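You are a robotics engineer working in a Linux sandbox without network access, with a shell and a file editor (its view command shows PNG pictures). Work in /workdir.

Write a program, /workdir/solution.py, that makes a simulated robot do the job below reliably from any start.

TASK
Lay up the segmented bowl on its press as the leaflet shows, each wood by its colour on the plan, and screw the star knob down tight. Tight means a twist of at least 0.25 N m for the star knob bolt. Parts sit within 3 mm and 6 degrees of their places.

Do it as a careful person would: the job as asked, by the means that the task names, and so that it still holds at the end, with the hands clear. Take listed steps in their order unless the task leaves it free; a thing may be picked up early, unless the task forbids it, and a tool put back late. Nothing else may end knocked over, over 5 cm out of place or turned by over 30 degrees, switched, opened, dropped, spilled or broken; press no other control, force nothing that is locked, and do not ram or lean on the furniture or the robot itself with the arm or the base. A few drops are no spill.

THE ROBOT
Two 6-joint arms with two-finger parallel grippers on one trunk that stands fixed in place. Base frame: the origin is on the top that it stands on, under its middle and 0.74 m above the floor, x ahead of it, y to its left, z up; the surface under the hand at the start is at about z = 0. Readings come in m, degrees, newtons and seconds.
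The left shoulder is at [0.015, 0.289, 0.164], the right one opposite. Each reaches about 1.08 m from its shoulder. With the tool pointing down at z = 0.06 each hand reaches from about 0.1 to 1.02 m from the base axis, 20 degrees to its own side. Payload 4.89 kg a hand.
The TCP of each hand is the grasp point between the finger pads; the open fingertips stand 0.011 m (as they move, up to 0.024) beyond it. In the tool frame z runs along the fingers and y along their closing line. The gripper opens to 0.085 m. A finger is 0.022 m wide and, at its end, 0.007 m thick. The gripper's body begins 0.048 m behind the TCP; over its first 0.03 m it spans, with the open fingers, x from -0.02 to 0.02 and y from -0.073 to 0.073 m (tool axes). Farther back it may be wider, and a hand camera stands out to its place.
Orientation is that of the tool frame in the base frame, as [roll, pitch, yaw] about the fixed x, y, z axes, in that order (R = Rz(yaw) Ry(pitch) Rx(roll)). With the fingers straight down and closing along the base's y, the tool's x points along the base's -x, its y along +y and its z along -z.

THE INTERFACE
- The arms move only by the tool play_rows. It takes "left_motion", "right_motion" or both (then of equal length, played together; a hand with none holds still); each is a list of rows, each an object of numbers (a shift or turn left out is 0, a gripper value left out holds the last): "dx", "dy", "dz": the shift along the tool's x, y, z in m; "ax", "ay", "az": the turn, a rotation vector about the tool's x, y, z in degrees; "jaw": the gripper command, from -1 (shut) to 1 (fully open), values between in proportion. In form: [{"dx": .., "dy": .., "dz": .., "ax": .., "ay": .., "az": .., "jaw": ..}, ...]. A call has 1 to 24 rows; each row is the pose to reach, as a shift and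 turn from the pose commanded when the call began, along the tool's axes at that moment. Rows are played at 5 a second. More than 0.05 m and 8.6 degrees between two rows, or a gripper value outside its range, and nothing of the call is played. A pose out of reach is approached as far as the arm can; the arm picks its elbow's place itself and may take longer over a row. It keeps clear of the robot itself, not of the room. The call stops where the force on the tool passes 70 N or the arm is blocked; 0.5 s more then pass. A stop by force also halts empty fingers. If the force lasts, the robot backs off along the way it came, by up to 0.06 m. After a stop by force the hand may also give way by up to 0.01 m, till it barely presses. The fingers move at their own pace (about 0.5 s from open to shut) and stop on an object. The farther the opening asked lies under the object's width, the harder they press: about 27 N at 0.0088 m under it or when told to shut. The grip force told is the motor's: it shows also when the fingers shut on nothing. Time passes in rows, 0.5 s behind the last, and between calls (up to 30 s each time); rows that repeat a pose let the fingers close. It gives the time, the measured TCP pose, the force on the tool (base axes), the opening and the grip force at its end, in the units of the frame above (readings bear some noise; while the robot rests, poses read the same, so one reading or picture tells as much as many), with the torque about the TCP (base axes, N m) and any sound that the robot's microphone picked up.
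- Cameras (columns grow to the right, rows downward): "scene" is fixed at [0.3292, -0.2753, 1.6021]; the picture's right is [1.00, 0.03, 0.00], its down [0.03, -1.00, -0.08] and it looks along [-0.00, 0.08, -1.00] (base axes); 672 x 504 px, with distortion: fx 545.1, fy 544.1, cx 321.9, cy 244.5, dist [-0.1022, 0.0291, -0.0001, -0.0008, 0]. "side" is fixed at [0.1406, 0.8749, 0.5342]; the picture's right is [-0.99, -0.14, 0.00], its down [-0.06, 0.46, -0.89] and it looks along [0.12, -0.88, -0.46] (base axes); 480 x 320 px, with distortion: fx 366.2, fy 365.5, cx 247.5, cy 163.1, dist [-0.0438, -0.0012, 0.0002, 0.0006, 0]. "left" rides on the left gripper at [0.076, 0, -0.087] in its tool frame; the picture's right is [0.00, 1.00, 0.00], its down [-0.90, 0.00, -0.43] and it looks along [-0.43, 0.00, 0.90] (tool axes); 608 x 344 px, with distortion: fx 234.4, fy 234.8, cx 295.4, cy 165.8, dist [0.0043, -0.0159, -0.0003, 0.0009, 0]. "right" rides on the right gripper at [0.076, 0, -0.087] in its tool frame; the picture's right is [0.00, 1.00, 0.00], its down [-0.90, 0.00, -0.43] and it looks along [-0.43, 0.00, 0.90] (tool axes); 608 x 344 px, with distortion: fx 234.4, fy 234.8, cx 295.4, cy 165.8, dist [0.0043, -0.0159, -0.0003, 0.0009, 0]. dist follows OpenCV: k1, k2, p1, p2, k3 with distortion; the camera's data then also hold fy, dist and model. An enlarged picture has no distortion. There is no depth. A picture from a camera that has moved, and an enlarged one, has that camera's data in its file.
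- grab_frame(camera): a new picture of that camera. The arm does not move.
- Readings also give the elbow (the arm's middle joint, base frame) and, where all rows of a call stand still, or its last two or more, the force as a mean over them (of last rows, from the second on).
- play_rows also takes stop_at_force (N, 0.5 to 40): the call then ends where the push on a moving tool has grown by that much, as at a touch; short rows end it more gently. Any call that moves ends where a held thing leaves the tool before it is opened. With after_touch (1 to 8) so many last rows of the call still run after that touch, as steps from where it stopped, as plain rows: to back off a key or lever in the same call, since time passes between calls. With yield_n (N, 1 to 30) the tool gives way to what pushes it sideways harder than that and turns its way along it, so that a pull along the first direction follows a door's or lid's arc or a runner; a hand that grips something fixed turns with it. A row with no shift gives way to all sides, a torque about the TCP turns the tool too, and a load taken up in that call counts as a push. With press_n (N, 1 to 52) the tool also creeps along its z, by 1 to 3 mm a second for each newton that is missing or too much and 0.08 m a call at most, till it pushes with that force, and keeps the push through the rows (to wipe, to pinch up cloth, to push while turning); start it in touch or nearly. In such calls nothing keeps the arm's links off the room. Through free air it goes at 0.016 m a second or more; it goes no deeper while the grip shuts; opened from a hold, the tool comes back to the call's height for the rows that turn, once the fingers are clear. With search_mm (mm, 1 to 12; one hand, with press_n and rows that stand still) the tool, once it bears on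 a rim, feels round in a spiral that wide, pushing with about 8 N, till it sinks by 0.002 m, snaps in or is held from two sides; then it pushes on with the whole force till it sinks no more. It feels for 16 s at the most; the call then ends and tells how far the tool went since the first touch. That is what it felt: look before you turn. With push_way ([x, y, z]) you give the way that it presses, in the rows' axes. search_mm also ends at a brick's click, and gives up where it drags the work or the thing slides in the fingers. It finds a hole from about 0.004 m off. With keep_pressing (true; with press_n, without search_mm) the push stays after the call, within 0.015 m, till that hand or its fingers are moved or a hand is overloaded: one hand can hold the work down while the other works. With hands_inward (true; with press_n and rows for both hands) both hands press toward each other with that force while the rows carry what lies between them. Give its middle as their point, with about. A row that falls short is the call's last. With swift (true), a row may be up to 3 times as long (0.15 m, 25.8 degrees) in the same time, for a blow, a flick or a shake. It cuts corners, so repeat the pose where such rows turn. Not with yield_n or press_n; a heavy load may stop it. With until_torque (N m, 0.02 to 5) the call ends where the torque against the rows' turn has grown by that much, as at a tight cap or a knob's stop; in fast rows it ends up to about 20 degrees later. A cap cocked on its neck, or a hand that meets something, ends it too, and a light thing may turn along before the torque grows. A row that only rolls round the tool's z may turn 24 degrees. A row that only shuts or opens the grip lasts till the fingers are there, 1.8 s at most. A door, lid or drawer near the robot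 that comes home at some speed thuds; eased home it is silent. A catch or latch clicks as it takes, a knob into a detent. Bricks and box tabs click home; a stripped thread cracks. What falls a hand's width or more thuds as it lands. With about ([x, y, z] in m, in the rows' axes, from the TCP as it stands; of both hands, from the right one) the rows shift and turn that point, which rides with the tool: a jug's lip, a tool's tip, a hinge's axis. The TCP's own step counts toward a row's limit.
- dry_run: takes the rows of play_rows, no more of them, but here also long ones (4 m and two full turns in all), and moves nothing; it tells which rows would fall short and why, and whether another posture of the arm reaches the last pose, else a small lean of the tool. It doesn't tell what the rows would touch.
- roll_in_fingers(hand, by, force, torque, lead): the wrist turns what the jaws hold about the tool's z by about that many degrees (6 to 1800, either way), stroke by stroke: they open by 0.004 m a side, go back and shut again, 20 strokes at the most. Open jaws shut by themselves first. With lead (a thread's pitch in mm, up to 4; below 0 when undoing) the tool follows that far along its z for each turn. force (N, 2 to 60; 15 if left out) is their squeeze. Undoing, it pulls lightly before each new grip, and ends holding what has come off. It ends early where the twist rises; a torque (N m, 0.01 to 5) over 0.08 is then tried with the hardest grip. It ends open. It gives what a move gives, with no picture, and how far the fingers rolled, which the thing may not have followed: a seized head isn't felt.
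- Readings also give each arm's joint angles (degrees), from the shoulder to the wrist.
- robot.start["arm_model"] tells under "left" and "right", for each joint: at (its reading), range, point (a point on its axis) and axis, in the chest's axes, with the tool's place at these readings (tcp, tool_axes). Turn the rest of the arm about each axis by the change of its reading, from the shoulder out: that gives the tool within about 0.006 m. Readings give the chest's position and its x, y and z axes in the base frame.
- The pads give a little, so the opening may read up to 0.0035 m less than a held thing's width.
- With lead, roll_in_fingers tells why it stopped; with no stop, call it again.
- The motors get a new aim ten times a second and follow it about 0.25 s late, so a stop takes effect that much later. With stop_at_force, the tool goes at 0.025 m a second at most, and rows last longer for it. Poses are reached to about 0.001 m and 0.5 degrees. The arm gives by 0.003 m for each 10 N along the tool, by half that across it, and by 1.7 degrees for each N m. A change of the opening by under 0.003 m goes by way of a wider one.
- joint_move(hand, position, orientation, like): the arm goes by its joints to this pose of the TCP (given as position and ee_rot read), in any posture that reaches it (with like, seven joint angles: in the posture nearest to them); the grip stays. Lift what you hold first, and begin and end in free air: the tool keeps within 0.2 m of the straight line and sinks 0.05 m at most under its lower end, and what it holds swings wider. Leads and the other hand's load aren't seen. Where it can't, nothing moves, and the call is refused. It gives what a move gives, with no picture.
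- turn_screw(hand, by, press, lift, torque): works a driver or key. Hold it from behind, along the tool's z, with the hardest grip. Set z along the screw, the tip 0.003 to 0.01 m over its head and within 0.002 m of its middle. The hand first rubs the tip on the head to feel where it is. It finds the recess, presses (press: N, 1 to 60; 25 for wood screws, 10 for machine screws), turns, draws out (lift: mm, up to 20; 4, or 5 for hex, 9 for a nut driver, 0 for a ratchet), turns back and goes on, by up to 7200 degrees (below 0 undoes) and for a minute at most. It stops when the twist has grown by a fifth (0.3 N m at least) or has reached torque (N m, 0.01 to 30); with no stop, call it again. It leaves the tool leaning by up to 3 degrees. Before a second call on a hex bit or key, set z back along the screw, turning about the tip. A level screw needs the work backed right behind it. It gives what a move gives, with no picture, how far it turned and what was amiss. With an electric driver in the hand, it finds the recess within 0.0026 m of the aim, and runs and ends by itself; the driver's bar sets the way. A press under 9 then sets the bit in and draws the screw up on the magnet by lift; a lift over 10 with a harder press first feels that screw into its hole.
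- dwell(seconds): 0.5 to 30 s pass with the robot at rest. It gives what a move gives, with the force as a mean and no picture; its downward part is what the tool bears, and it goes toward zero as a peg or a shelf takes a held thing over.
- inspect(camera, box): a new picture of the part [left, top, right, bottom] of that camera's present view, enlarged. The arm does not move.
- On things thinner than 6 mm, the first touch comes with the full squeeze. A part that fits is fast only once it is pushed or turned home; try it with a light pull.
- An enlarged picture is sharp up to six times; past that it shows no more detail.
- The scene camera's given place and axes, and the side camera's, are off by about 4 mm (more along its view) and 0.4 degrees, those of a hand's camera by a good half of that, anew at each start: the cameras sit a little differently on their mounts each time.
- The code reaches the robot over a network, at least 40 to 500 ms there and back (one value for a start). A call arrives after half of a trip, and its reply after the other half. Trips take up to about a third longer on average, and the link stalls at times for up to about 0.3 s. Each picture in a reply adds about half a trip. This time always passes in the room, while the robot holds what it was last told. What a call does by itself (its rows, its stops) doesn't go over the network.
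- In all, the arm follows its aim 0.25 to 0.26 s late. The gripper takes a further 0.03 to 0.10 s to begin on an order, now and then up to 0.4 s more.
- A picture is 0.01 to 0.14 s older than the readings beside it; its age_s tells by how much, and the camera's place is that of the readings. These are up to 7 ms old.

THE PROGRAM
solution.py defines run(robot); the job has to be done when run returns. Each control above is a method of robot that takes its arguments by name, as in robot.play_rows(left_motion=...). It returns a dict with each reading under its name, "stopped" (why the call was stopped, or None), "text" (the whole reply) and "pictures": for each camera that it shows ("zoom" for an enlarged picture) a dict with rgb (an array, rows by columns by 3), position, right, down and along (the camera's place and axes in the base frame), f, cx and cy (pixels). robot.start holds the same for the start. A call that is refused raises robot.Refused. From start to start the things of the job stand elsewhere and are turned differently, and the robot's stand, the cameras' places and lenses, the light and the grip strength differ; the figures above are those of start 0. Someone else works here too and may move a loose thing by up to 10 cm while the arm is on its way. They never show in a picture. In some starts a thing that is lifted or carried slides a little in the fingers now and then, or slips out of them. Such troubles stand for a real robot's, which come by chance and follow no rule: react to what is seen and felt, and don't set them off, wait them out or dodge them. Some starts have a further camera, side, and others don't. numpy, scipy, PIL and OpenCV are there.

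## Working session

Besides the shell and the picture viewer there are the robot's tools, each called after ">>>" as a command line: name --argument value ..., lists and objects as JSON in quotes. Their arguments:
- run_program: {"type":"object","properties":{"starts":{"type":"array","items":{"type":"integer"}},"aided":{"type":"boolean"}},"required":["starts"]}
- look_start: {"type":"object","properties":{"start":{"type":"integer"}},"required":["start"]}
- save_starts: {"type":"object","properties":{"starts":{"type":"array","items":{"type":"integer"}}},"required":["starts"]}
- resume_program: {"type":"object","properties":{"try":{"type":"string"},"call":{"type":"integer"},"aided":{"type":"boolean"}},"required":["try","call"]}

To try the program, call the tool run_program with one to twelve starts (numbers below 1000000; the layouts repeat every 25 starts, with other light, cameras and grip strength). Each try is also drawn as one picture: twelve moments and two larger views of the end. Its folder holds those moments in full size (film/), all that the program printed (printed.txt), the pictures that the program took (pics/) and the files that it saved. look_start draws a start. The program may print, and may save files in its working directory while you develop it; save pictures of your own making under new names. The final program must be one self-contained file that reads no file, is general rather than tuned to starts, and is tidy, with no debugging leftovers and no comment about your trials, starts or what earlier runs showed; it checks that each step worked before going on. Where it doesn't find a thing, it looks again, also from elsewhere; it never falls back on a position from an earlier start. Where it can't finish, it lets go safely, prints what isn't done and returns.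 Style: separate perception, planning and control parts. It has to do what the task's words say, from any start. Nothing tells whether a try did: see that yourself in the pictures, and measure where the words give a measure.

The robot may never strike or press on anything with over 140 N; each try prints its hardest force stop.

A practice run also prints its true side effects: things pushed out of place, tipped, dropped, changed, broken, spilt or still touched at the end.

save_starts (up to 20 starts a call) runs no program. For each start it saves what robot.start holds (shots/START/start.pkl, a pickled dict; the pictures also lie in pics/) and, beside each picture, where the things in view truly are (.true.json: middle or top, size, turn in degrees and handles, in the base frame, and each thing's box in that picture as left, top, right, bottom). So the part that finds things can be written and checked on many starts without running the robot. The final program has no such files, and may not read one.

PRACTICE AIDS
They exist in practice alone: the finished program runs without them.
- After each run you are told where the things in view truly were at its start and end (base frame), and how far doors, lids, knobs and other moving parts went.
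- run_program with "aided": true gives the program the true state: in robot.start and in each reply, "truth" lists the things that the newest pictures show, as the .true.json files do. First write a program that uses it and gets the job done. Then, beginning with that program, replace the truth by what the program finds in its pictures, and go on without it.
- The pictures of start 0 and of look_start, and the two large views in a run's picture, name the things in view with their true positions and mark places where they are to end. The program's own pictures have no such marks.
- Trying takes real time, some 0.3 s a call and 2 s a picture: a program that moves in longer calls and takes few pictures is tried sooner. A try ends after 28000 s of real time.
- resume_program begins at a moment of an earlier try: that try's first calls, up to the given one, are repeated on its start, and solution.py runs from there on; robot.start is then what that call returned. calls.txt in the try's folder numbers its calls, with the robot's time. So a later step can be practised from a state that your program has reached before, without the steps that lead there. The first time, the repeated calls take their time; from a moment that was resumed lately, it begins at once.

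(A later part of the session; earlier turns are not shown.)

View /workdir/dev/a.png

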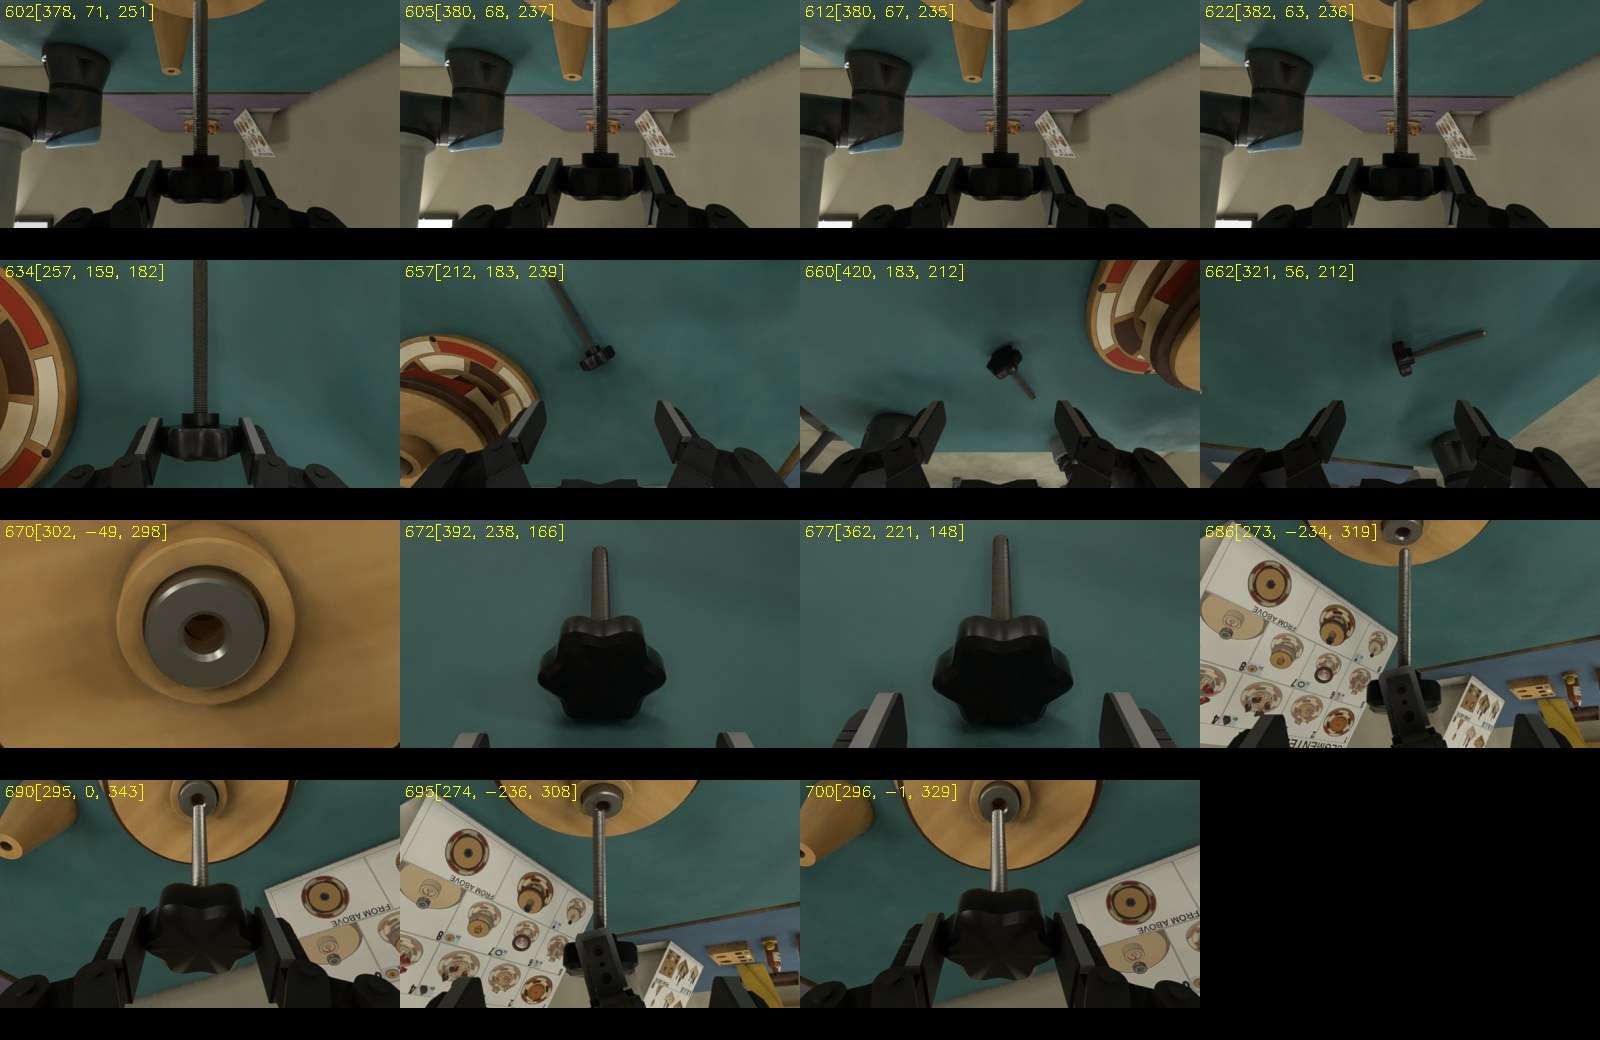

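```bash
cd /workdir; ls; wc -l src/*.py; cat src/50_job.py
```

```text
dev
pics
runs
shots
solution.py
src
start0
   164 src/00_geometry.py
   278 src/10_models.py
    82 src/20_picture.py
   224 src/21_edges.py
   155 src/22_finder.py
   169 src/23_search.py
   175 src/24_world.py
    81 src/30_kinematics.py
   130 src/31_space.py
   213 src/32_transfer.py
   163 src/40_control.py
   480 src/50_job.py
  2314 total


# ======================================================================================
# The job
# ======================================================================================

# yaw and tilt of the tool, and its distance from the middle of the plan
CALIBRATION_VIEWS = ((0, 0, 130), (90, 20, 100), (180, 0, 110), (-90, -15, 170), (-150, 20, 150), (45, -20, 100))
# how far above its seat each part first engages; the bolt's thread keeps it above its own
ENGAGEMENT = {PLATE: SPIGOT_HEIGHT, WASHER: BOSS_TOP - RECESS_FLOOR, BOLT: SHAFT_LENGTH + 4}
# places of the table at which a hand's camera looks for a missing part
LOOKOUTS = [(x, y, 0.0) for y in (-430, 0, 430) for x in (200, 520)]
TIGHT_TWIST = 0.5
MOST_TROUBLES_IN_A_ROW, MOST_STEPS = 8, 80


class Job:
    """The steps of the work. load is the part in the working hand and held its pose in the tool
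    frame; at_stake is the part being dealt with, whose place is in doubt after a trouble;
    shaken are the seated parts that a trouble may have shifted."""

    def __init__(self, robot):
        self.link = Link(robot)
        self.arms = {side: Arm(self.link, side) for side in ("left", "right")}
        self.world = World([arm.chain.shoulder for arm in self.arms.values()])
        self.planner = Planner(self.world, {side: arm.chain for side, arm in self.arms.items()})
        self.scene_error = np.eye(4)
        self.working = None
        self.load = self.held = self.at_stake = None
        self.shaken = []
        self.ready = self.tight = False

    @property
    def arm(self):
        return self.arms[self.working]

    def other(self, arm):
        return next(other for other in self.arms.values() if other is not arm)

    @property
    def balls(self):
        return np.vstack([arm.balls for arm in self.arms.values()])

    # ---- Getting about

    def go(self, arm, goal, opening=None):
        """Brings an arm through free air to joint angles, or to a tool pose."""
        joints = goal if goal.ndim == 1 else arm.chain.joints(goal)[0]
        if np.isnan(joints).any():
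            raise Trouble(f"a pose is out of the {arm.side} arm's reach")
        load, held = (self.load, self.held) if arm.side == self.working else (None, None)
        space = self.planner.space(arm.side, max(arm.opening, opening or 0), load, held, self.other(arm).balls)
        arm.travel(space, joints, opening)

    def reaches(self, arm, tool):
        """Tries to bring an empty, open hand to a pose to look from; returns whether it got there."""
        try:
            self.go(arm, tool, FULL_OPENING)
        except Trouble as trouble:
            print(f"a view is left out: {trouble}")
            return False
        return True

    def feel_to(self, tool, force=8.0):
        """Moves the working hand slowly to a pose at which it should meet nothing."""
        stopped = self.arm.move(tool, stop_at_force=force)
        if stopped or apart(self.arm.pose, tool)[0] > 6:
            raise Trouble(f"the {self.working} hand did not get to its place: {stopped or 'it fell short'}")

    def park(self):
        for arm in self.arms.values():
            if np.abs(arm.joints - PARKED).max() > 4:
                self.go(arm, PARKED)
        self.working = None

    def call_up(self, side):
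        """Lets an arm work, with the other one out of its way."""
        if self.working != side:
            self.park()
        self.working = side

    # ---- Looking

    def overview(self):
        """A top view of the whole table from the scene camera, and the robot's balls."""
        self.park()
        tiles = [tile.placed(self.scene_error @ tile.pose) for tile in self.link.tiles("scene", 3)]
        return top_view(tiles, (-110, 860), (-810, 710), 1.0), self.balls

    def calibrate(self, plan):
        """Measures the plan with the working hand's camera, and with it how that camera is mounted."""
        arm, views = self.arm, []
        middle = plan.pose[:3, 3] + PLAN_HEIGHT * UP
        tools = np.array([frame(middle) @ turn("z", yaw) @ turn("y", tilt) @ DOWN @ shift(z=-distance)
                          for yaw, tilt, distance in CALIBRATION_VIEWS])
        tools = tools[self.planner.space(arm.side, FULL_OPENING).room_along(tools) > TRAVEL_MARGIN]
        for tool in tools[np.argsort(arm.chain.joints(tools)[:, 5])]:
            if self.reaches(arm, tool):
                views.append(arm.look(circle(middle, PRESS_RADIUS, 16)[:, :3], 20))
        things = self.world.things()
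        plan = fit_plan(plan, views, things, np.zeros(6), (18, 10, 5))[0]
        plan, error, support = fit_plan(plan, views, things, (4, 4, 4, 0.5, 0.5, 0.5), (7, 4, 2, 1))
        if len(views) < 3 or support < 0.6:
            raise Trouble(f"the {arm.side} camera does not make out the plan")
        arm.camera_error, arm.table_tint = arm.camera_error @ error, self.world.table_tint(views)
        return plan

    def get_ready(self):
        """Finds everything, and makes the three cameras agree on where the press is."""
        view, balls = self.overview()
        self.world.find_fixtures(view, balls)
        self.world.find_loose(view, balls, 18)
        plans = []
        for side in ("right", "left"):
            self.call_up(side)
            plans.append(self.calibrate(self.world.plan))
        pose = plans[0].pose @ from_twist(to_twist(inverse(plans[0].pose) @ plans[1].pose) / 2)
        correction = pose @ inverse(self.world.plan.pose)
        self.scene_error, view = correction @ self.scene_error, view.placed(correction @ view.pose)
        self.world.find_fixtures(view, balls)
        self.world.plan.pose = pose
        self.world.find_loose(view, balls, 8)
        self.ready = True
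        self.hunt((view, balls), [])

    def look_at(self, place, distance, count, border):
        """Views of a place and a border round it from different sides, as far as a hand gets there."""
        side, tools = self.planner.viewpoints(place, distance, count)
        for tool in tools:
            self.call_up(side)
            if self.reaches(self.arm, tool):
                yield self.arm.look(place[None], border)[0], self.balls

    def suspects(self, overview, leads):
        """Places at which a missing part may lie: seen from above, last known, or seen from a hand."""
        yield from self.world.odd_places(overview)
        yield from map(self.world.resting_place, leads)
        for lookout in leads + LOOKOUTS:
            for view in self.look_at(np.array(lookout), 220, 2, 1000):
                yield from self.world.odd_places(view)

    def hunt(self, overview, leads):
        """Looks closely at one suspect place after another, until no part is missing."""
        suspects, visited = self.suspects(overview, leads), []
        while self.world.missing() and len(visited) < 14 and (place := next(suspects, None)) is not None:
            if all(length(place - other) > 20 for other in visited):
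                visited.append(place)
                largest = max(self.world.missing(), key=lambda shape: shape.reach)
                views = list(self.look_at(place, 70 + largest.reach, 3, 2 * largest.reach + hunting_leeway(largest)))
                for shape in self.world.missing() if views else ():
                    thing = anywhere(shape, place, views, self.world)
                    print("   hunt", shape.name, place, len(views), thing and (thing.centre, lean(thing.pose))) #DEV
                    if thing is not None:
                        self.world.note_found(thing)

    def survey(self):
        """Finds the loose things afresh; where the part at stake was, only a close look counts."""
        overview, leads = self.overview(), []
        if self.at_stake in self.world.loose:
            self.world.loose.remove(self.at_stake)
            leads.append(self.at_stake.centre)
        self.at_stake = None
        self.world.find_loose(*overview, 8)
        for lead in leads:
            self.world.forget_near(lead)
        self.hunt(overview, leads)

    def check_shaken(self):
        """Once the view of the press is free, looks whether parts were knocked off their seats, and where to."""
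        while self.shaken and not self.world.astray():
            thing = self.shaken.pop()
            views = self.look_at(thing.centre, 70 + thing.shape.reach, 2, thing.shape.reach + 15)
            if not self.world.covered(thing) and all(at_rest(thing, view, self.world, 3.0) is None for view in views):
                print(f"a {thing.shape.name} is no longer seen on its seat")
                self.world.note_loose(thing)
                self.at_stake = thing
                self.survey()

    def measure(self, thing, doubt):
        """Brings the pose of a thing that rests up to date, from where the hand is."""
        pose = at_rest(thing, self.arm.look(thing.corners, doubt + 6), self.world, doubt)
        if pose is None:
            raise Trouble(f"the {thing.shape.name} is not where it was")
        thing.pose = pose

    def check_load(self):
        self.load.pose = self.arm.pose @ self.held
        if not self.arm.holds_something:
            raise Trouble(f"the {self.load.shape.name} has slipped out of the fingers")

    def side_views(self):
        """The load as the idle hand sees it along the line of the pads: one view, or none."""
        helper, views = self.other(self.arm), []
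        tools = self.planner.crosswise(helper.side, self.load.centre, self.arm.pose[:3, 1], self.arm.balls)
        for tool in itertools.islice(tools, 3):
            if self.reaches(helper, tool):
                views.append((helper.look(self.load.corners, 20)[0], self.balls))
                break
        self.go(helper, PARKED)
        return views

    def measure_load(self, from_two_sides=False):
        """Brings the pose of the thing in the hand up to date."""
        self.check_load()
        views = self.side_views() if from_two_sides else []
        thing, tool = self.load, self.arm.pose
        pose = in_hand(thing, [*views, self.arm.look(thing.corners, 14)], self.world, tool)
        if pose is None:
            raise Trouble(f"the {thing.shape.name} is not seen in the hand")
        thing.pose = spun_like(pose, thing.pose) if thing.shape in TURNED_PARTS else pose
        self.held = inverse(tool) @ thing.pose

    # ---- Handling

    def pick(self, transfer):
        arm, thing, grip = self.arm, transfer.thing, transfer.grip
        self.go(arm, thing.pose @ grip.tool @ shift(z=-HOVER), transfer.opening)
        for back, doubt in ((32.0, 6.0), (0.0, 1.5)):
            self.measure(thing, doubt)
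            tool = thing.pose @ grip.tool
            self.feel_to(tool @ shift(z=-back))
            arm.settle(tool @ shift(z=-back), 0.8, 2)
        arm.set_opening(0)
        if not -5.5 < arm.opening - grip.width < 4:
            arm.set_opening(transfer.opening)
            raise Trouble(f"the fingers did not close on the {thing.shape.name}")
        self.load, self.held = thing, inverse(grip.tool)
        lifted = shift(z=max(10.0, self.rise_off_press())) @ tool
        drawn_back = lifted @ shift(z=10 - HOVER)
        if arm.play(straight(tool, lifted, 12, ROW_SWING) + straight(lifted, drawn_back, 30, ROW_SWING)):
            raise Trouble(f"the {thing.shape.name} was not lifted")

    def rise_off_press(self):
        """How far the load has to go straight up to be clear of the press."""
        self.load.pose = self.arm.pose @ self.held
        if not self.world.over_press(self.load.centre):
            return 0.0
        return max(0.0, self.world.stack_top() + 12 - self.load.corners[:, 2].min())

    def release(self):
        """Lets go of the load where it is and draws the hand back."""
        arm, thing = self.arm, self.load
        thing.pose = arm.pose @ self.held
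        arm.set_opening(arm.opening + 11)
        self.load = self.held = None
        arm.move(arm.pose @ shift(z=-HOVER))

    def tool_for(self, pose):
        return pose @ inverse(self.held)

    def set_down(self, target):
        """Sets the load down on the table."""
        self.go(self.arm, self.tool_for(shift(z=45) @ target))
        with contextlib.suppress(Trouble):
            self.measure_load()
        self.check_load()
        self.arm.move(self.tool_for(shift(z=-4) @ target), stop_at_force=4)
        self.release()

    def line_up(self, seat, height):
        """Brings the load from its waiting height to one just above its seat; wedges come in from outside."""
        if self.load.shape in SEGMENTS:
            self.feel_to(self.tool_for(seat @ shift(0, 3, 35)))
            self.feel_to(self.tool_for(seat @ shift(0, 3, height + 1)))
        self.feel_to(self.tool_for(seat @ shift(z=height)))

    def lower(self, seat, search):
        """Lowers the load onto its seat; returns whether it got there."""
        arm, shape = self.arm, self.load.shape
        slack = THREAD_TRAVEL + 1.5 if shape is BOLT else 1.6

        def height():
            return (arm.pose @ self.held)[2, 3] - seat[2, 3]

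        if shape is BOLT:
            through_plate = seat @ shift(z=SHAFT_LENGTH - WASHER_HEIGHT - RECESS_FLOOR - 5)
            seat = frame((*self.world.plan.pose[:2, 3], seat[2, 3]), seat[:3, :3])
            ways = [through_plate, seat @ shift(z=25), seat @ shift(z=-2)]
        else:
            ways = [seat @ shift(z=-2.5)]
        for pose in ways:
            stopped = arm.move(self.tool_for(pose), 12, stop_at_force=10)
            self.check_load()
            if stopped and "force" not in stopped:
                raise Trouble(f"lowering the {shape.name}: {stopped}")
            if stopped and height() > slack:
                caught_at = height()
                arm.push_down(15, **({"search_mm": 3} if search else {}))
                if height() > caught_at - 2:
                    break
        print("lowered", to_twist(inverse(seat) @ arm.pose @ self.held)) #DEV
        return height() < slack

    def seat(self, seat):
        """Fits the load onto the press and checks that it sits there."""
        thing, shape = self.load, self.load.shape
        self.go(self.arm, self.tool_for(shift(z=waiting_height(shape)) @ seat))
        self.measure_load(from_two_sides=shape is BOLT)
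        entry = ENGAGEMENT.get(shape, DOWEL_HEIGHT) + 3
        self.line_up(seat, entry)
        for attempt in range(3):
            self.measure_load(from_two_sides=shape is BOLT)
            self.arm.settle(self.tool_for(seat @ shift(z=entry)), 0.5)
            if self.lower(seat, attempt > 0):
                break
            self.arm.move(shift(z=entry + seat[2, 3] - (self.arm.pose @ self.held)[2, 3]) @ self.arm.pose, 12)
        else:
            raise Trouble(f"the {shape.name} does not go onto its seat")
        self.release()
        if shape is not BOLT:
            self.measure(thing, 3.0)
            print("SEATED", to_twist(inverse(seat) @ thing.pose)) #DEV
            if not thing.sits_at(seat):
                raise Trouble(f"the {shape.name} does not sit in its place")
            distance, angle = thing.offset_from(seat)
            print(f"seated: {shape.name}, {distance:.1f} mm and {angle:.1f} degrees from its place")
        self.world.note_seated(thing)

    def transfer_next(self, shape):
        self.at_stake = next((thing for thing in self.world.loose if thing.shape is shape and not thing.at_ease), None)
        transfer, final = self.planner.next_transfer(shape, self.working)
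        print("==", transfer.thing.shape.name, transfer.side, final, transfer.thing.pose[:3, 3], transfer.gap, round(transfer.cost, 1), round(lean(transfer.thing.pose @ transfer.grip.tool @ DOWN)), transfer.grip.width) #DEV
        self.at_stake = transfer.thing
        self.call_up(transfer.side)
        self.planner.failed.append((transfer.side, transfer.thing.pose @ transfer.grip.tool))
        self.pick(transfer)
        if final:
            self.seat(transfer.target)
        else:
            self.set_down(transfer.target)
        self.planner.failed.pop()
        self.at_stake = None

    # ---- The star knob

    def over_knob(self, height):
        """The working hand's pose, set upright on the press's axis with the TCP at a height."""
        return flat(*self.world.plan.pose[:2, 3], height, bearing(-self.arm.pose[:3, 0])) @ DOWN

    def feel_knob(self):
        """Touches the knob with shut fingers; returns how far its collar stands above the washer."""
        down_top = self.world.on_press(WASHER).pose[2, 3] + WASHER_HEIGHT + KNOB_TOP
        above = self.over_knob(down_top + 50)
        self.feel_to(above)
        self.arm.set_opening(0)
        self.arm.move(self.over_knob(down_top + fingertip(0) - 10), stop_at_force=4)
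        gap = self.arm.pose[2, 3] - fingertip(0) - down_top
        self.arm.move(above)
        return gap, down_top

    def twist_tight(self):
        """Turns on in small steps until the twist, which chatters, is high enough on average; returns it, or 0."""
        twists = []
        while len(twists) < 30 and self.arm.joints[5] < JOINT_HIGH[5]:
            self.arm.roll(2, 2)
            twists.append(self.arm.torque[2])
            if len(twists) >= 5 and np.mean(twists[-5:]) > TIGHT_TWIST:
                print("twists", np.array(twists)) #DEV
                return np.mean(twists[-5:])
        print("twists not", np.array(twists)) #DEV
        return 0.0

    def tighten(self):
        self.call_up("right")
        arm, bolt = self.arm, self.world.on_press(BOLT)
        tools = np.array([flat(*bolt.pose[:2, 3], bolt.pose[2, 3] + 100, yaw) @ DOWN for yaw in range(0, 360, 15)])
        self.go(arm, tools[np.nanargmin(np.abs(arm.chain.joints(tools)[:, 5]))])
        gap, down_top = self.feel_knob()
        print("knob gap", gap) #DEV
        if not -7 < gap < THREAD_TRAVEL + 6:
            self.world.note_loose(bolt)
            self.at_stake = bolt
            raise Trouble("the star knob is not where it should stand")
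        width, turned = 2 * KNOB_RADIUS, 0.0
        arm.set_opening(width + 12)
        for _ in range(12):
            arm.roll(-150 - arm.joints[5], 23.5)
            grip = self.over_knob(down_top + max(0.0, gap - THREAD_PITCH * turned / 360) - 15 + fingertip(width))
            self.feel_to(grip)
            arm.settle(grip, 0.5)
            arm.close_gently(width)
            if not width - 6 < arm.opening < width + 4:
                raise Trouble("the fingers did not close on the star knob")
            start = arm.joints[5]
            resists = arm.roll(120, 8, until_torque=0.2) or arm.roll(120, 8, until_torque=0.2)
            twist = self.twist_tight() if resists else 0.0
            turned += arm.joints[5] - start
            arm.set_opening(width + 12)
            if twist:
                break
        gap = self.feel_knob()[0]
        print("turned", turned, "knob gap", gap) #DEV
        if not twist or gap > 2.5:
            raise Trouble(f"the star knob is not down tight; its collar stands {gap:.1f} mm above the washer")
        print(f"tightened: star knob, by {turned:.0f} degrees to a twist of {twist:.2f} N m")
        self.tight = True

    # ---- The whole

    def put_load_away(self):
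        """Sets the load down on a free place of the table or, where there is no way to one, right below."""
        arm, thing = self.arm, self.load
        arm.move(shift(z=self.rise_off_press()) @ arm.pose, 12)
        hold = Transfer(arm.side, thing, Grip(inverse(self.held), arm.opening, 0.0, False), 5.0, 0.0)
        options = self.planner.onto_table(thing, [hold])
        if options:
            self.set_down(options[0].target)
        else:
            arm.move(shift(z=-5 - thing.corners[:, 2].min()) @ arm.pose, stop_at_force=4)
            self.release()

    def free_hand(self):
        """Empties the working hand and draws it back."""
        if self.load is not None:
            self.load.pose = self.arm.pose @ self.held
            if self.arm.holds_something:
                self.put_load_away()
            else:
                self.load.pose = frame(self.world.resting_place(self.load.centre) - self.load.centre) @ self.load.pose
            self.load = self.held = None
        if self.working is not None:
            if self.arm.holds_something:
                self.arm.set_opening(self.arm.opening + 11)
            if self.arm.pose[2, 3] < 200:
                self.arm.move(self.arm.pose @ shift(z=-45), stop_at_force=15)

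    def note_shaken(self):
        """After a trouble over the bowl, none of the seated parts is taken for granted."""
        if self.load is not None:
            self.load.pose = self.arm.pose @ self.held
        if self.at_stake is not None and self.world.over_bowl(self.at_stake):
            self.shaken = list(self.world.seated)

    def take_step(self, after_trouble):
        """Does the next piece of work in the leaflet's order."""
        if after_trouble:
            self.note_shaken()
            self.free_hand()
        if not self.ready:
            self.get_ready()
            return
        if after_trouble:
            self.survey()
        self.check_shaken()
        if self.world.unseated():
            self.transfer_next(self.world.unseated()[0])
        else:
            self.tighten()

    def finish(self):
        """Lets go, takes the hands out of the way and says how the job stands."""
        for step in (self.free_hand, self.park):
            try:
                step()
            except Trouble as trouble:
                print(f"trouble: {trouble}")
        for shape in self.world.unseated():
            print(f"not done: {COUNTS[shape] - self.world.count(shape)} x {shape.name} not on the press")
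        print("done: the bowl is laid up and the star knob is tight" if self.tight
              else "not done: the star knob is not tight")

    def carry_out(self):
        troubles = 0
        for _ in range(MOST_STEPS):
            try:
                self.take_step(troubles > 0)
                troubles = 0
            except (Trouble, ValueError, cv2.error) as trouble:  # a fit that breaks down is a trouble too
                print(f"trouble: {trouble}")
                troubles += 1
            if self.tight or troubles > MOST_TROUBLES_IN_A_ROW:
                break


def run(robot):
    job = Job(robot)
    try:
        job.carry_out()
    finally:
        job.finish()
```

```bash
cd /workdir; cat src/30_kinematics.py src/31_space.py
```

```text
# ======================================================================================
# Planning
# ======================================================================================

JOINT_LOW = np.array([-166.0, -60.0, 12.0, -60.0, 25.0, -171.0])
JOINT_HIGH = np.array([166.0, 100.0, 160.0, 265.0, 155.0, 171.0])
UPPER_ARM, FOREARM, WRIST_OFFSET, WRIST_DROP, TOOL_LENGTH = 425.0, 392.0, 134.0, 100.0, 242.0
SHOULDER_OFFSET = 138.0
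MIRROR = np.diag([1.0, -1.0, 1.0, 1.0])


class Chain:
    """The kinematics of one arm; the left one is the right one's mirror image."""

    def __init__(self, shoulder):
        self.mirror = MIRROR if shoulder[1] > 0 else np.eye(4)
        self.shoulder = np.asarray(shoulder, float)
        self.origin = carry(self.mirror, shoulder)

    def _links(self, joints):
        pan, lift, bend, nod, yaw, roll = np.radians(np.atleast_2d(joints)).T[..., None]
        ahead = np.c_[np.cos(pan), np.sin(pan), 0 * pan]
        side = np.c_[-np.sin(pan), np.cos(pan), 0 * pan]

        def pitched(angle):
            return np.sin(angle) * ahead + np.cos(angle) * UP

        normal, drop = pitched(lift + bend - nod), pitched(lift + bend - nod + np.pi / 2)
        along = np.cos(yaw) * side - np.sin(yaw) * normal
        elbow = self.origin + UPPER_ARM * pitched(lift)
        wrist = elbow + FOREARM * pitched(lift + bend)
        hinge = wrist + WRIST_OFFSET * side + WRIST_DROP * drop
        x_axis = -drop * np.cos(roll) - np.cross(along, drop) * np.sin(roll)
        tool = np.tile(np.eye(4), (len(pan), 1, 1))
        tool[:, :3] = np.stack([x_axis, np.cross(along, x_axis), along, hinge + TOOL_LENGTH * along], -1)
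        return side, drop, along, elbow, wrist, hinge, self.mirror @ tool @ self.mirror

    def tools(self, joints):
        return self._links(joints)[-1]

    def joints(self, tools):
        """The joint angles for tool poses, elbow up; rows of NaN where out of reach."""
        tools = self.mirror @ np.reshape(tools, (-1, 4, 4)) @ self.mirror
        x_axis, along = tools[:, :3, 0], tools[:, :3, 2]
        hinge = tools[:, :3, 3] - TOOL_LENGTH * along - self.origin
        with np.errstate(invalid="ignore", divide="ignore"):
            pan = np.arctan2(hinge[:, 1], hinge[:, 0]) - np.arcsin(WRIST_OFFSET / length(hinge[:, :2]))
            ahead = heading(np.degrees(pan))
            side = np.cross(UP, ahead)
            yaw = np.arccos(np.sum(along * side, 1))
            normal = (np.cos(yaw)[:, None] * side - along) / np.sin(yaw)[:, None]
            drop = np.cross(side, normal)
            wrist = hinge - WRIST_DROP * drop
            out, up = np.sum(wrist * ahead, 1), wrist[:, 2]
            bend = np.arccos((out**2 + up**2 - UPPER_ARM**2 - FOREARM**2) / (2 * UPPER_ARM * FOREARM))
            lift = np.arctan2(out, up) - np.arctan2(FOREARM * np.sin(bend), UPPER_ARM + FOREARM * np.cos(bend))
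            nod = lift + bend - np.arctan2(np.sum(normal * ahead, 1), normal[:, 2])
            roll = np.arctan2(-np.sum(x_axis * np.cross(along, drop), 1), -np.sum(x_axis * drop, 1))
            joints = np.degrees(np.c_[pan, lift, bend, nod, yaw, roll])
            joints = JOINT_LOW + (joints - JOINT_LOW) % 360
            joints[~np.all(joints <= JOINT_HIGH, 1)] = np.nan
        return joints

    def limbs(self, joints):
        """Each limb as (centres, radius) of a row of balls, for every row of joint angles."""
        side, drop, along, elbow, wrist, hinge, _ = self._links(joints)
        origin = np.broadcast_to(self.origin, side.shape)
        out = SHOULDER_OFFSET * side
        capsules = {
            "shoulder": (origin, origin + out + 15 * side, 66, 4),
            "upper arm": (origin + out + (elbow - origin) / 8, elbow + out, 58, 8),
            "elbow": (elbow + out + 15 * side, elbow, 64, 4),
            "forearm": (elbow + 7 * side, wrist + 7 * side, 47, 10),
            "wrist 1": (wrist - 12 * side, wrist + WRIST_OFFSET * side, 45, 5),
            "wrist 2": (hinge - (WRIST_DROP + 12) * drop, hinge, 44, 4),
            "wrist 3": (hinge - 20 * along, hinge + 80 * along, 43, 4),
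        }
        return {name: (carry(self.mirror, spaced(start, end, count).swapaxes(0, 1)), radius)
                for name, (start, end, radius, count) in capsules.items()}


ARM_MARGIN, TRAVEL_MARGIN = 13.0, 24.0
# the robot itself keeps about this far from the other arm, from the bases and from its own upper arm
KEEP_OUT = np.array([12.0, 29.0, 28.0])
PARKED = np.array([-160.0, 15.0, 65.0, 80.0, 90.0, 0.0])


def as_balls(limbs, names):
    """Some limbs as centres (poses x balls x 3) and radii."""
    chosen = [limbs[name] for name in names]
    return (np.concatenate([centres for centres, _ in chosen], 1),
            np.concatenate([np.full(centres.shape[1], radius) for centres, radius in chosen]))


def arm_balls(chain, joints, opening):
    """A whole arm as rows of (x, y, z, radius)."""
    limbs, hand = chain.limbs(joints), hand_balls(opening)
    centres, radii = as_balls(limbs, limbs)
    return np.vstack([np.c_[centres[0], radii], np.c_[carry(chain.tools(joints)[0], hand[:, :3]), hand[:, 3]]])


def between_balls(centres, radii, others, other_radii):
    """For each pose, the least room between two sets of balls."""
    squares = (np.sum(centres**2, -1)[:, :, None] + np.sum(others**2, -1)[:, None]
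               - 2 * centres @ others.swapaxes(1, 2))
    return np.min(np.sqrt(np.maximum(squares, 0)) - radii[:, None] - other_radii, (1, 2))


def room_to_things(centres, radii, things, horizon=40.0):
    """For each pose, the least room between balls and things, up to the horizon."""
    room = np.full(len(centres), horizon)
    lowest = centres[..., 2] - radii
    for thing in things:
        poses, balls = np.nonzero(lowest < thing.corners[:, 2].max() + horizon)
        points = centres[poses, balls]
        near = length(points - thing.centre) < thing.shape.reach + radii[balls] + horizon
        if near.any():
            np.minimum.at(room, poses[near], thing.distance(points[near]) - radii[balls[near]])
    return room


@dataclass
class Space:
    """The room that one arm has, with its fingers at an opening and perhaps a load between them."""
    chain: Chain
    things: list
    other_arm: np.ndarray
    opening: float
    load: np.ndarray = field(default_factory=lambda: np.zeros((0, 3)))

    def room(self, joints):
        """For each row of joint angles, the least room anywhere; far below zero where out of reach."""
        joints = np.atleast_2d(joints)
        room = np.full(len(joints), -99.0)
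        valid = ~np.isnan(joints[:, 0])
        if valid.any():
            room[valid] = self._room(joints[valid])
        return room

    def _room(self, joints):
        tools, limbs = self.chain.tools(joints), self.chain.limbs(joints)
        balls = np.vstack([hand_balls(self.opening), np.c_[self.load, np.full(len(self.load), 2.0)]])
        hand = balls[:, :3] @ tools[:, :3, :3].swapaxes(1, 2) + tools[:, None, :3, 3]
        shoulder, shoulder_radii = as_balls(limbs, ("shoulder",))
        arm, arm_radii = as_balls(limbs, ("upper arm", "elbow", "forearm", "wrist 1", "wrist 2", "wrist 3"))
        centres, radii = np.concatenate([hand, arm], 1), np.r_[balls[:, 3], arm_radii + ARM_MARGIN]
        bases = [thing for thing in self.things if thing.shape is ARM_BASE]
        rest = [thing for thing in self.things if thing.shape is not ARM_BASE]
        wrist, wrist_radii = as_balls(limbs, ("wrist 2", "wrist 3"))
        front, front_radii = np.concatenate([hand, wrist], 1), np.r_[balls[:, 3], wrist_radii]
        robot = np.c_[np.minimum(between_balls(centres, radii, self.other_arm[None, :, :3], self.other_arm[:, 3]),
                                 between_balls(hand, balls[:, 3], *as_balls(limbs, ("forearm",)))),
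                      room_to_things(front, front_radii, bases, 70.0),
                      between_balls(front, front_radii, *as_balls(limbs, ("shoulder", "upper arm")))]
        # Those limits are only roughly known, so a pose just within them counts as tight, not as barred.
        spare = (robot - KEEP_OUT).min(1)
        spare = np.maximum(2 * spare, 2 + 0.2 * spare)
        table = np.min(centres[..., 2] - radii, 1)
        # The shoulder only turns on the spot, so any room at all is enough for it.
        turning = 8 * room_to_things(shoulder, shoulder_radii - 8, rest)
        return np.min([room_to_things(centres, radii, rest), turning, spare, table + 1], 0)

    def room_along(self, tools):
        return self.room(self.chain.joints(tools))

    def sweep(self, way, step=12.0):
        """Joint angles at short steps along a way through joint space."""
        pieces = [way[:1]]
        for start, end in zip(way, way[1:]):
            span = np.abs(end - start) @ np.radians([800, 800, 550, 350, 300, 150])
            pieces.append(spaced(start, end, 2 + int(span / step))[1:])
        return np.vstack(pieces)

    def _is_free(self, way, ends, margin):
        """Whether a way keeps a margin, which may shrink towards its two ends."""
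        for step in (80.0, 14.0):
            joints = self.sweep(way, step)
            places = self.chain.tools(joints)[:, :3, 3]
            needed = np.min([room - 2 + 0.2 * length(places - place) for place, room in ends], 0)
            if np.any(self.room(joints) < np.minimum(needed, margin)):
                return False
        return True

    def _raised(self, tool, height, sideways=(0, 0)):
        return self.chain.joints(shift(*sideways, max(0.0, height - tool[2, 3])) @ tool)[0]

    def _ways(self, start, goal, detours):
        """Ways to try: straight, then ever higher, then by random detours."""
        first, last = self.chain.tools([start, goal])
        yield [start, goal]
        for height in (130, 165, 200, 250, 320, 400):
            yield [start, self._raised(first, height), self._raised(last, height), goal]
        chance = np.random.default_rng(0)
        for attempt in range(detours):
            ends = [self._raised(tool, chance.uniform(120, 400), chance.normal(0, 50, 2)) for tool in (first, last)]
            middle = (ends[0] + ends[1]) / 2 + chance.normal(0, (15, 15, 15, 0, 0, 40))
            middle[3] += middle[1] + middle[2] - (ends[0] + ends[1])[1:3].sum() / 2
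            yield [start, ends[0], *[np.clip(middle, JOINT_LOW, JOINT_HIGH)] * (attempt % 2), ends[1], goal]

    def route(self, start, goal, margins=(TRAVEL_MARGIN, TRAVEL_MARGIN / 2, 5.0), detours=500):
        """A free way between two sets of joint angles, or None. The way back is the same one."""
        order = 1 if start[0] <= goal[0] else -1
        stations = [start, goal][::order]
        ends = list(zip(self.chain.tools(stations)[:, :3, 3], self.room(stations)))
        for margin in margins:
            for way in map(np.array, self._ways(*stations, detours)):
                if not np.isnan(way).any() and self._is_free(way, ends, margin):
                    return way[::order]
        return None
```

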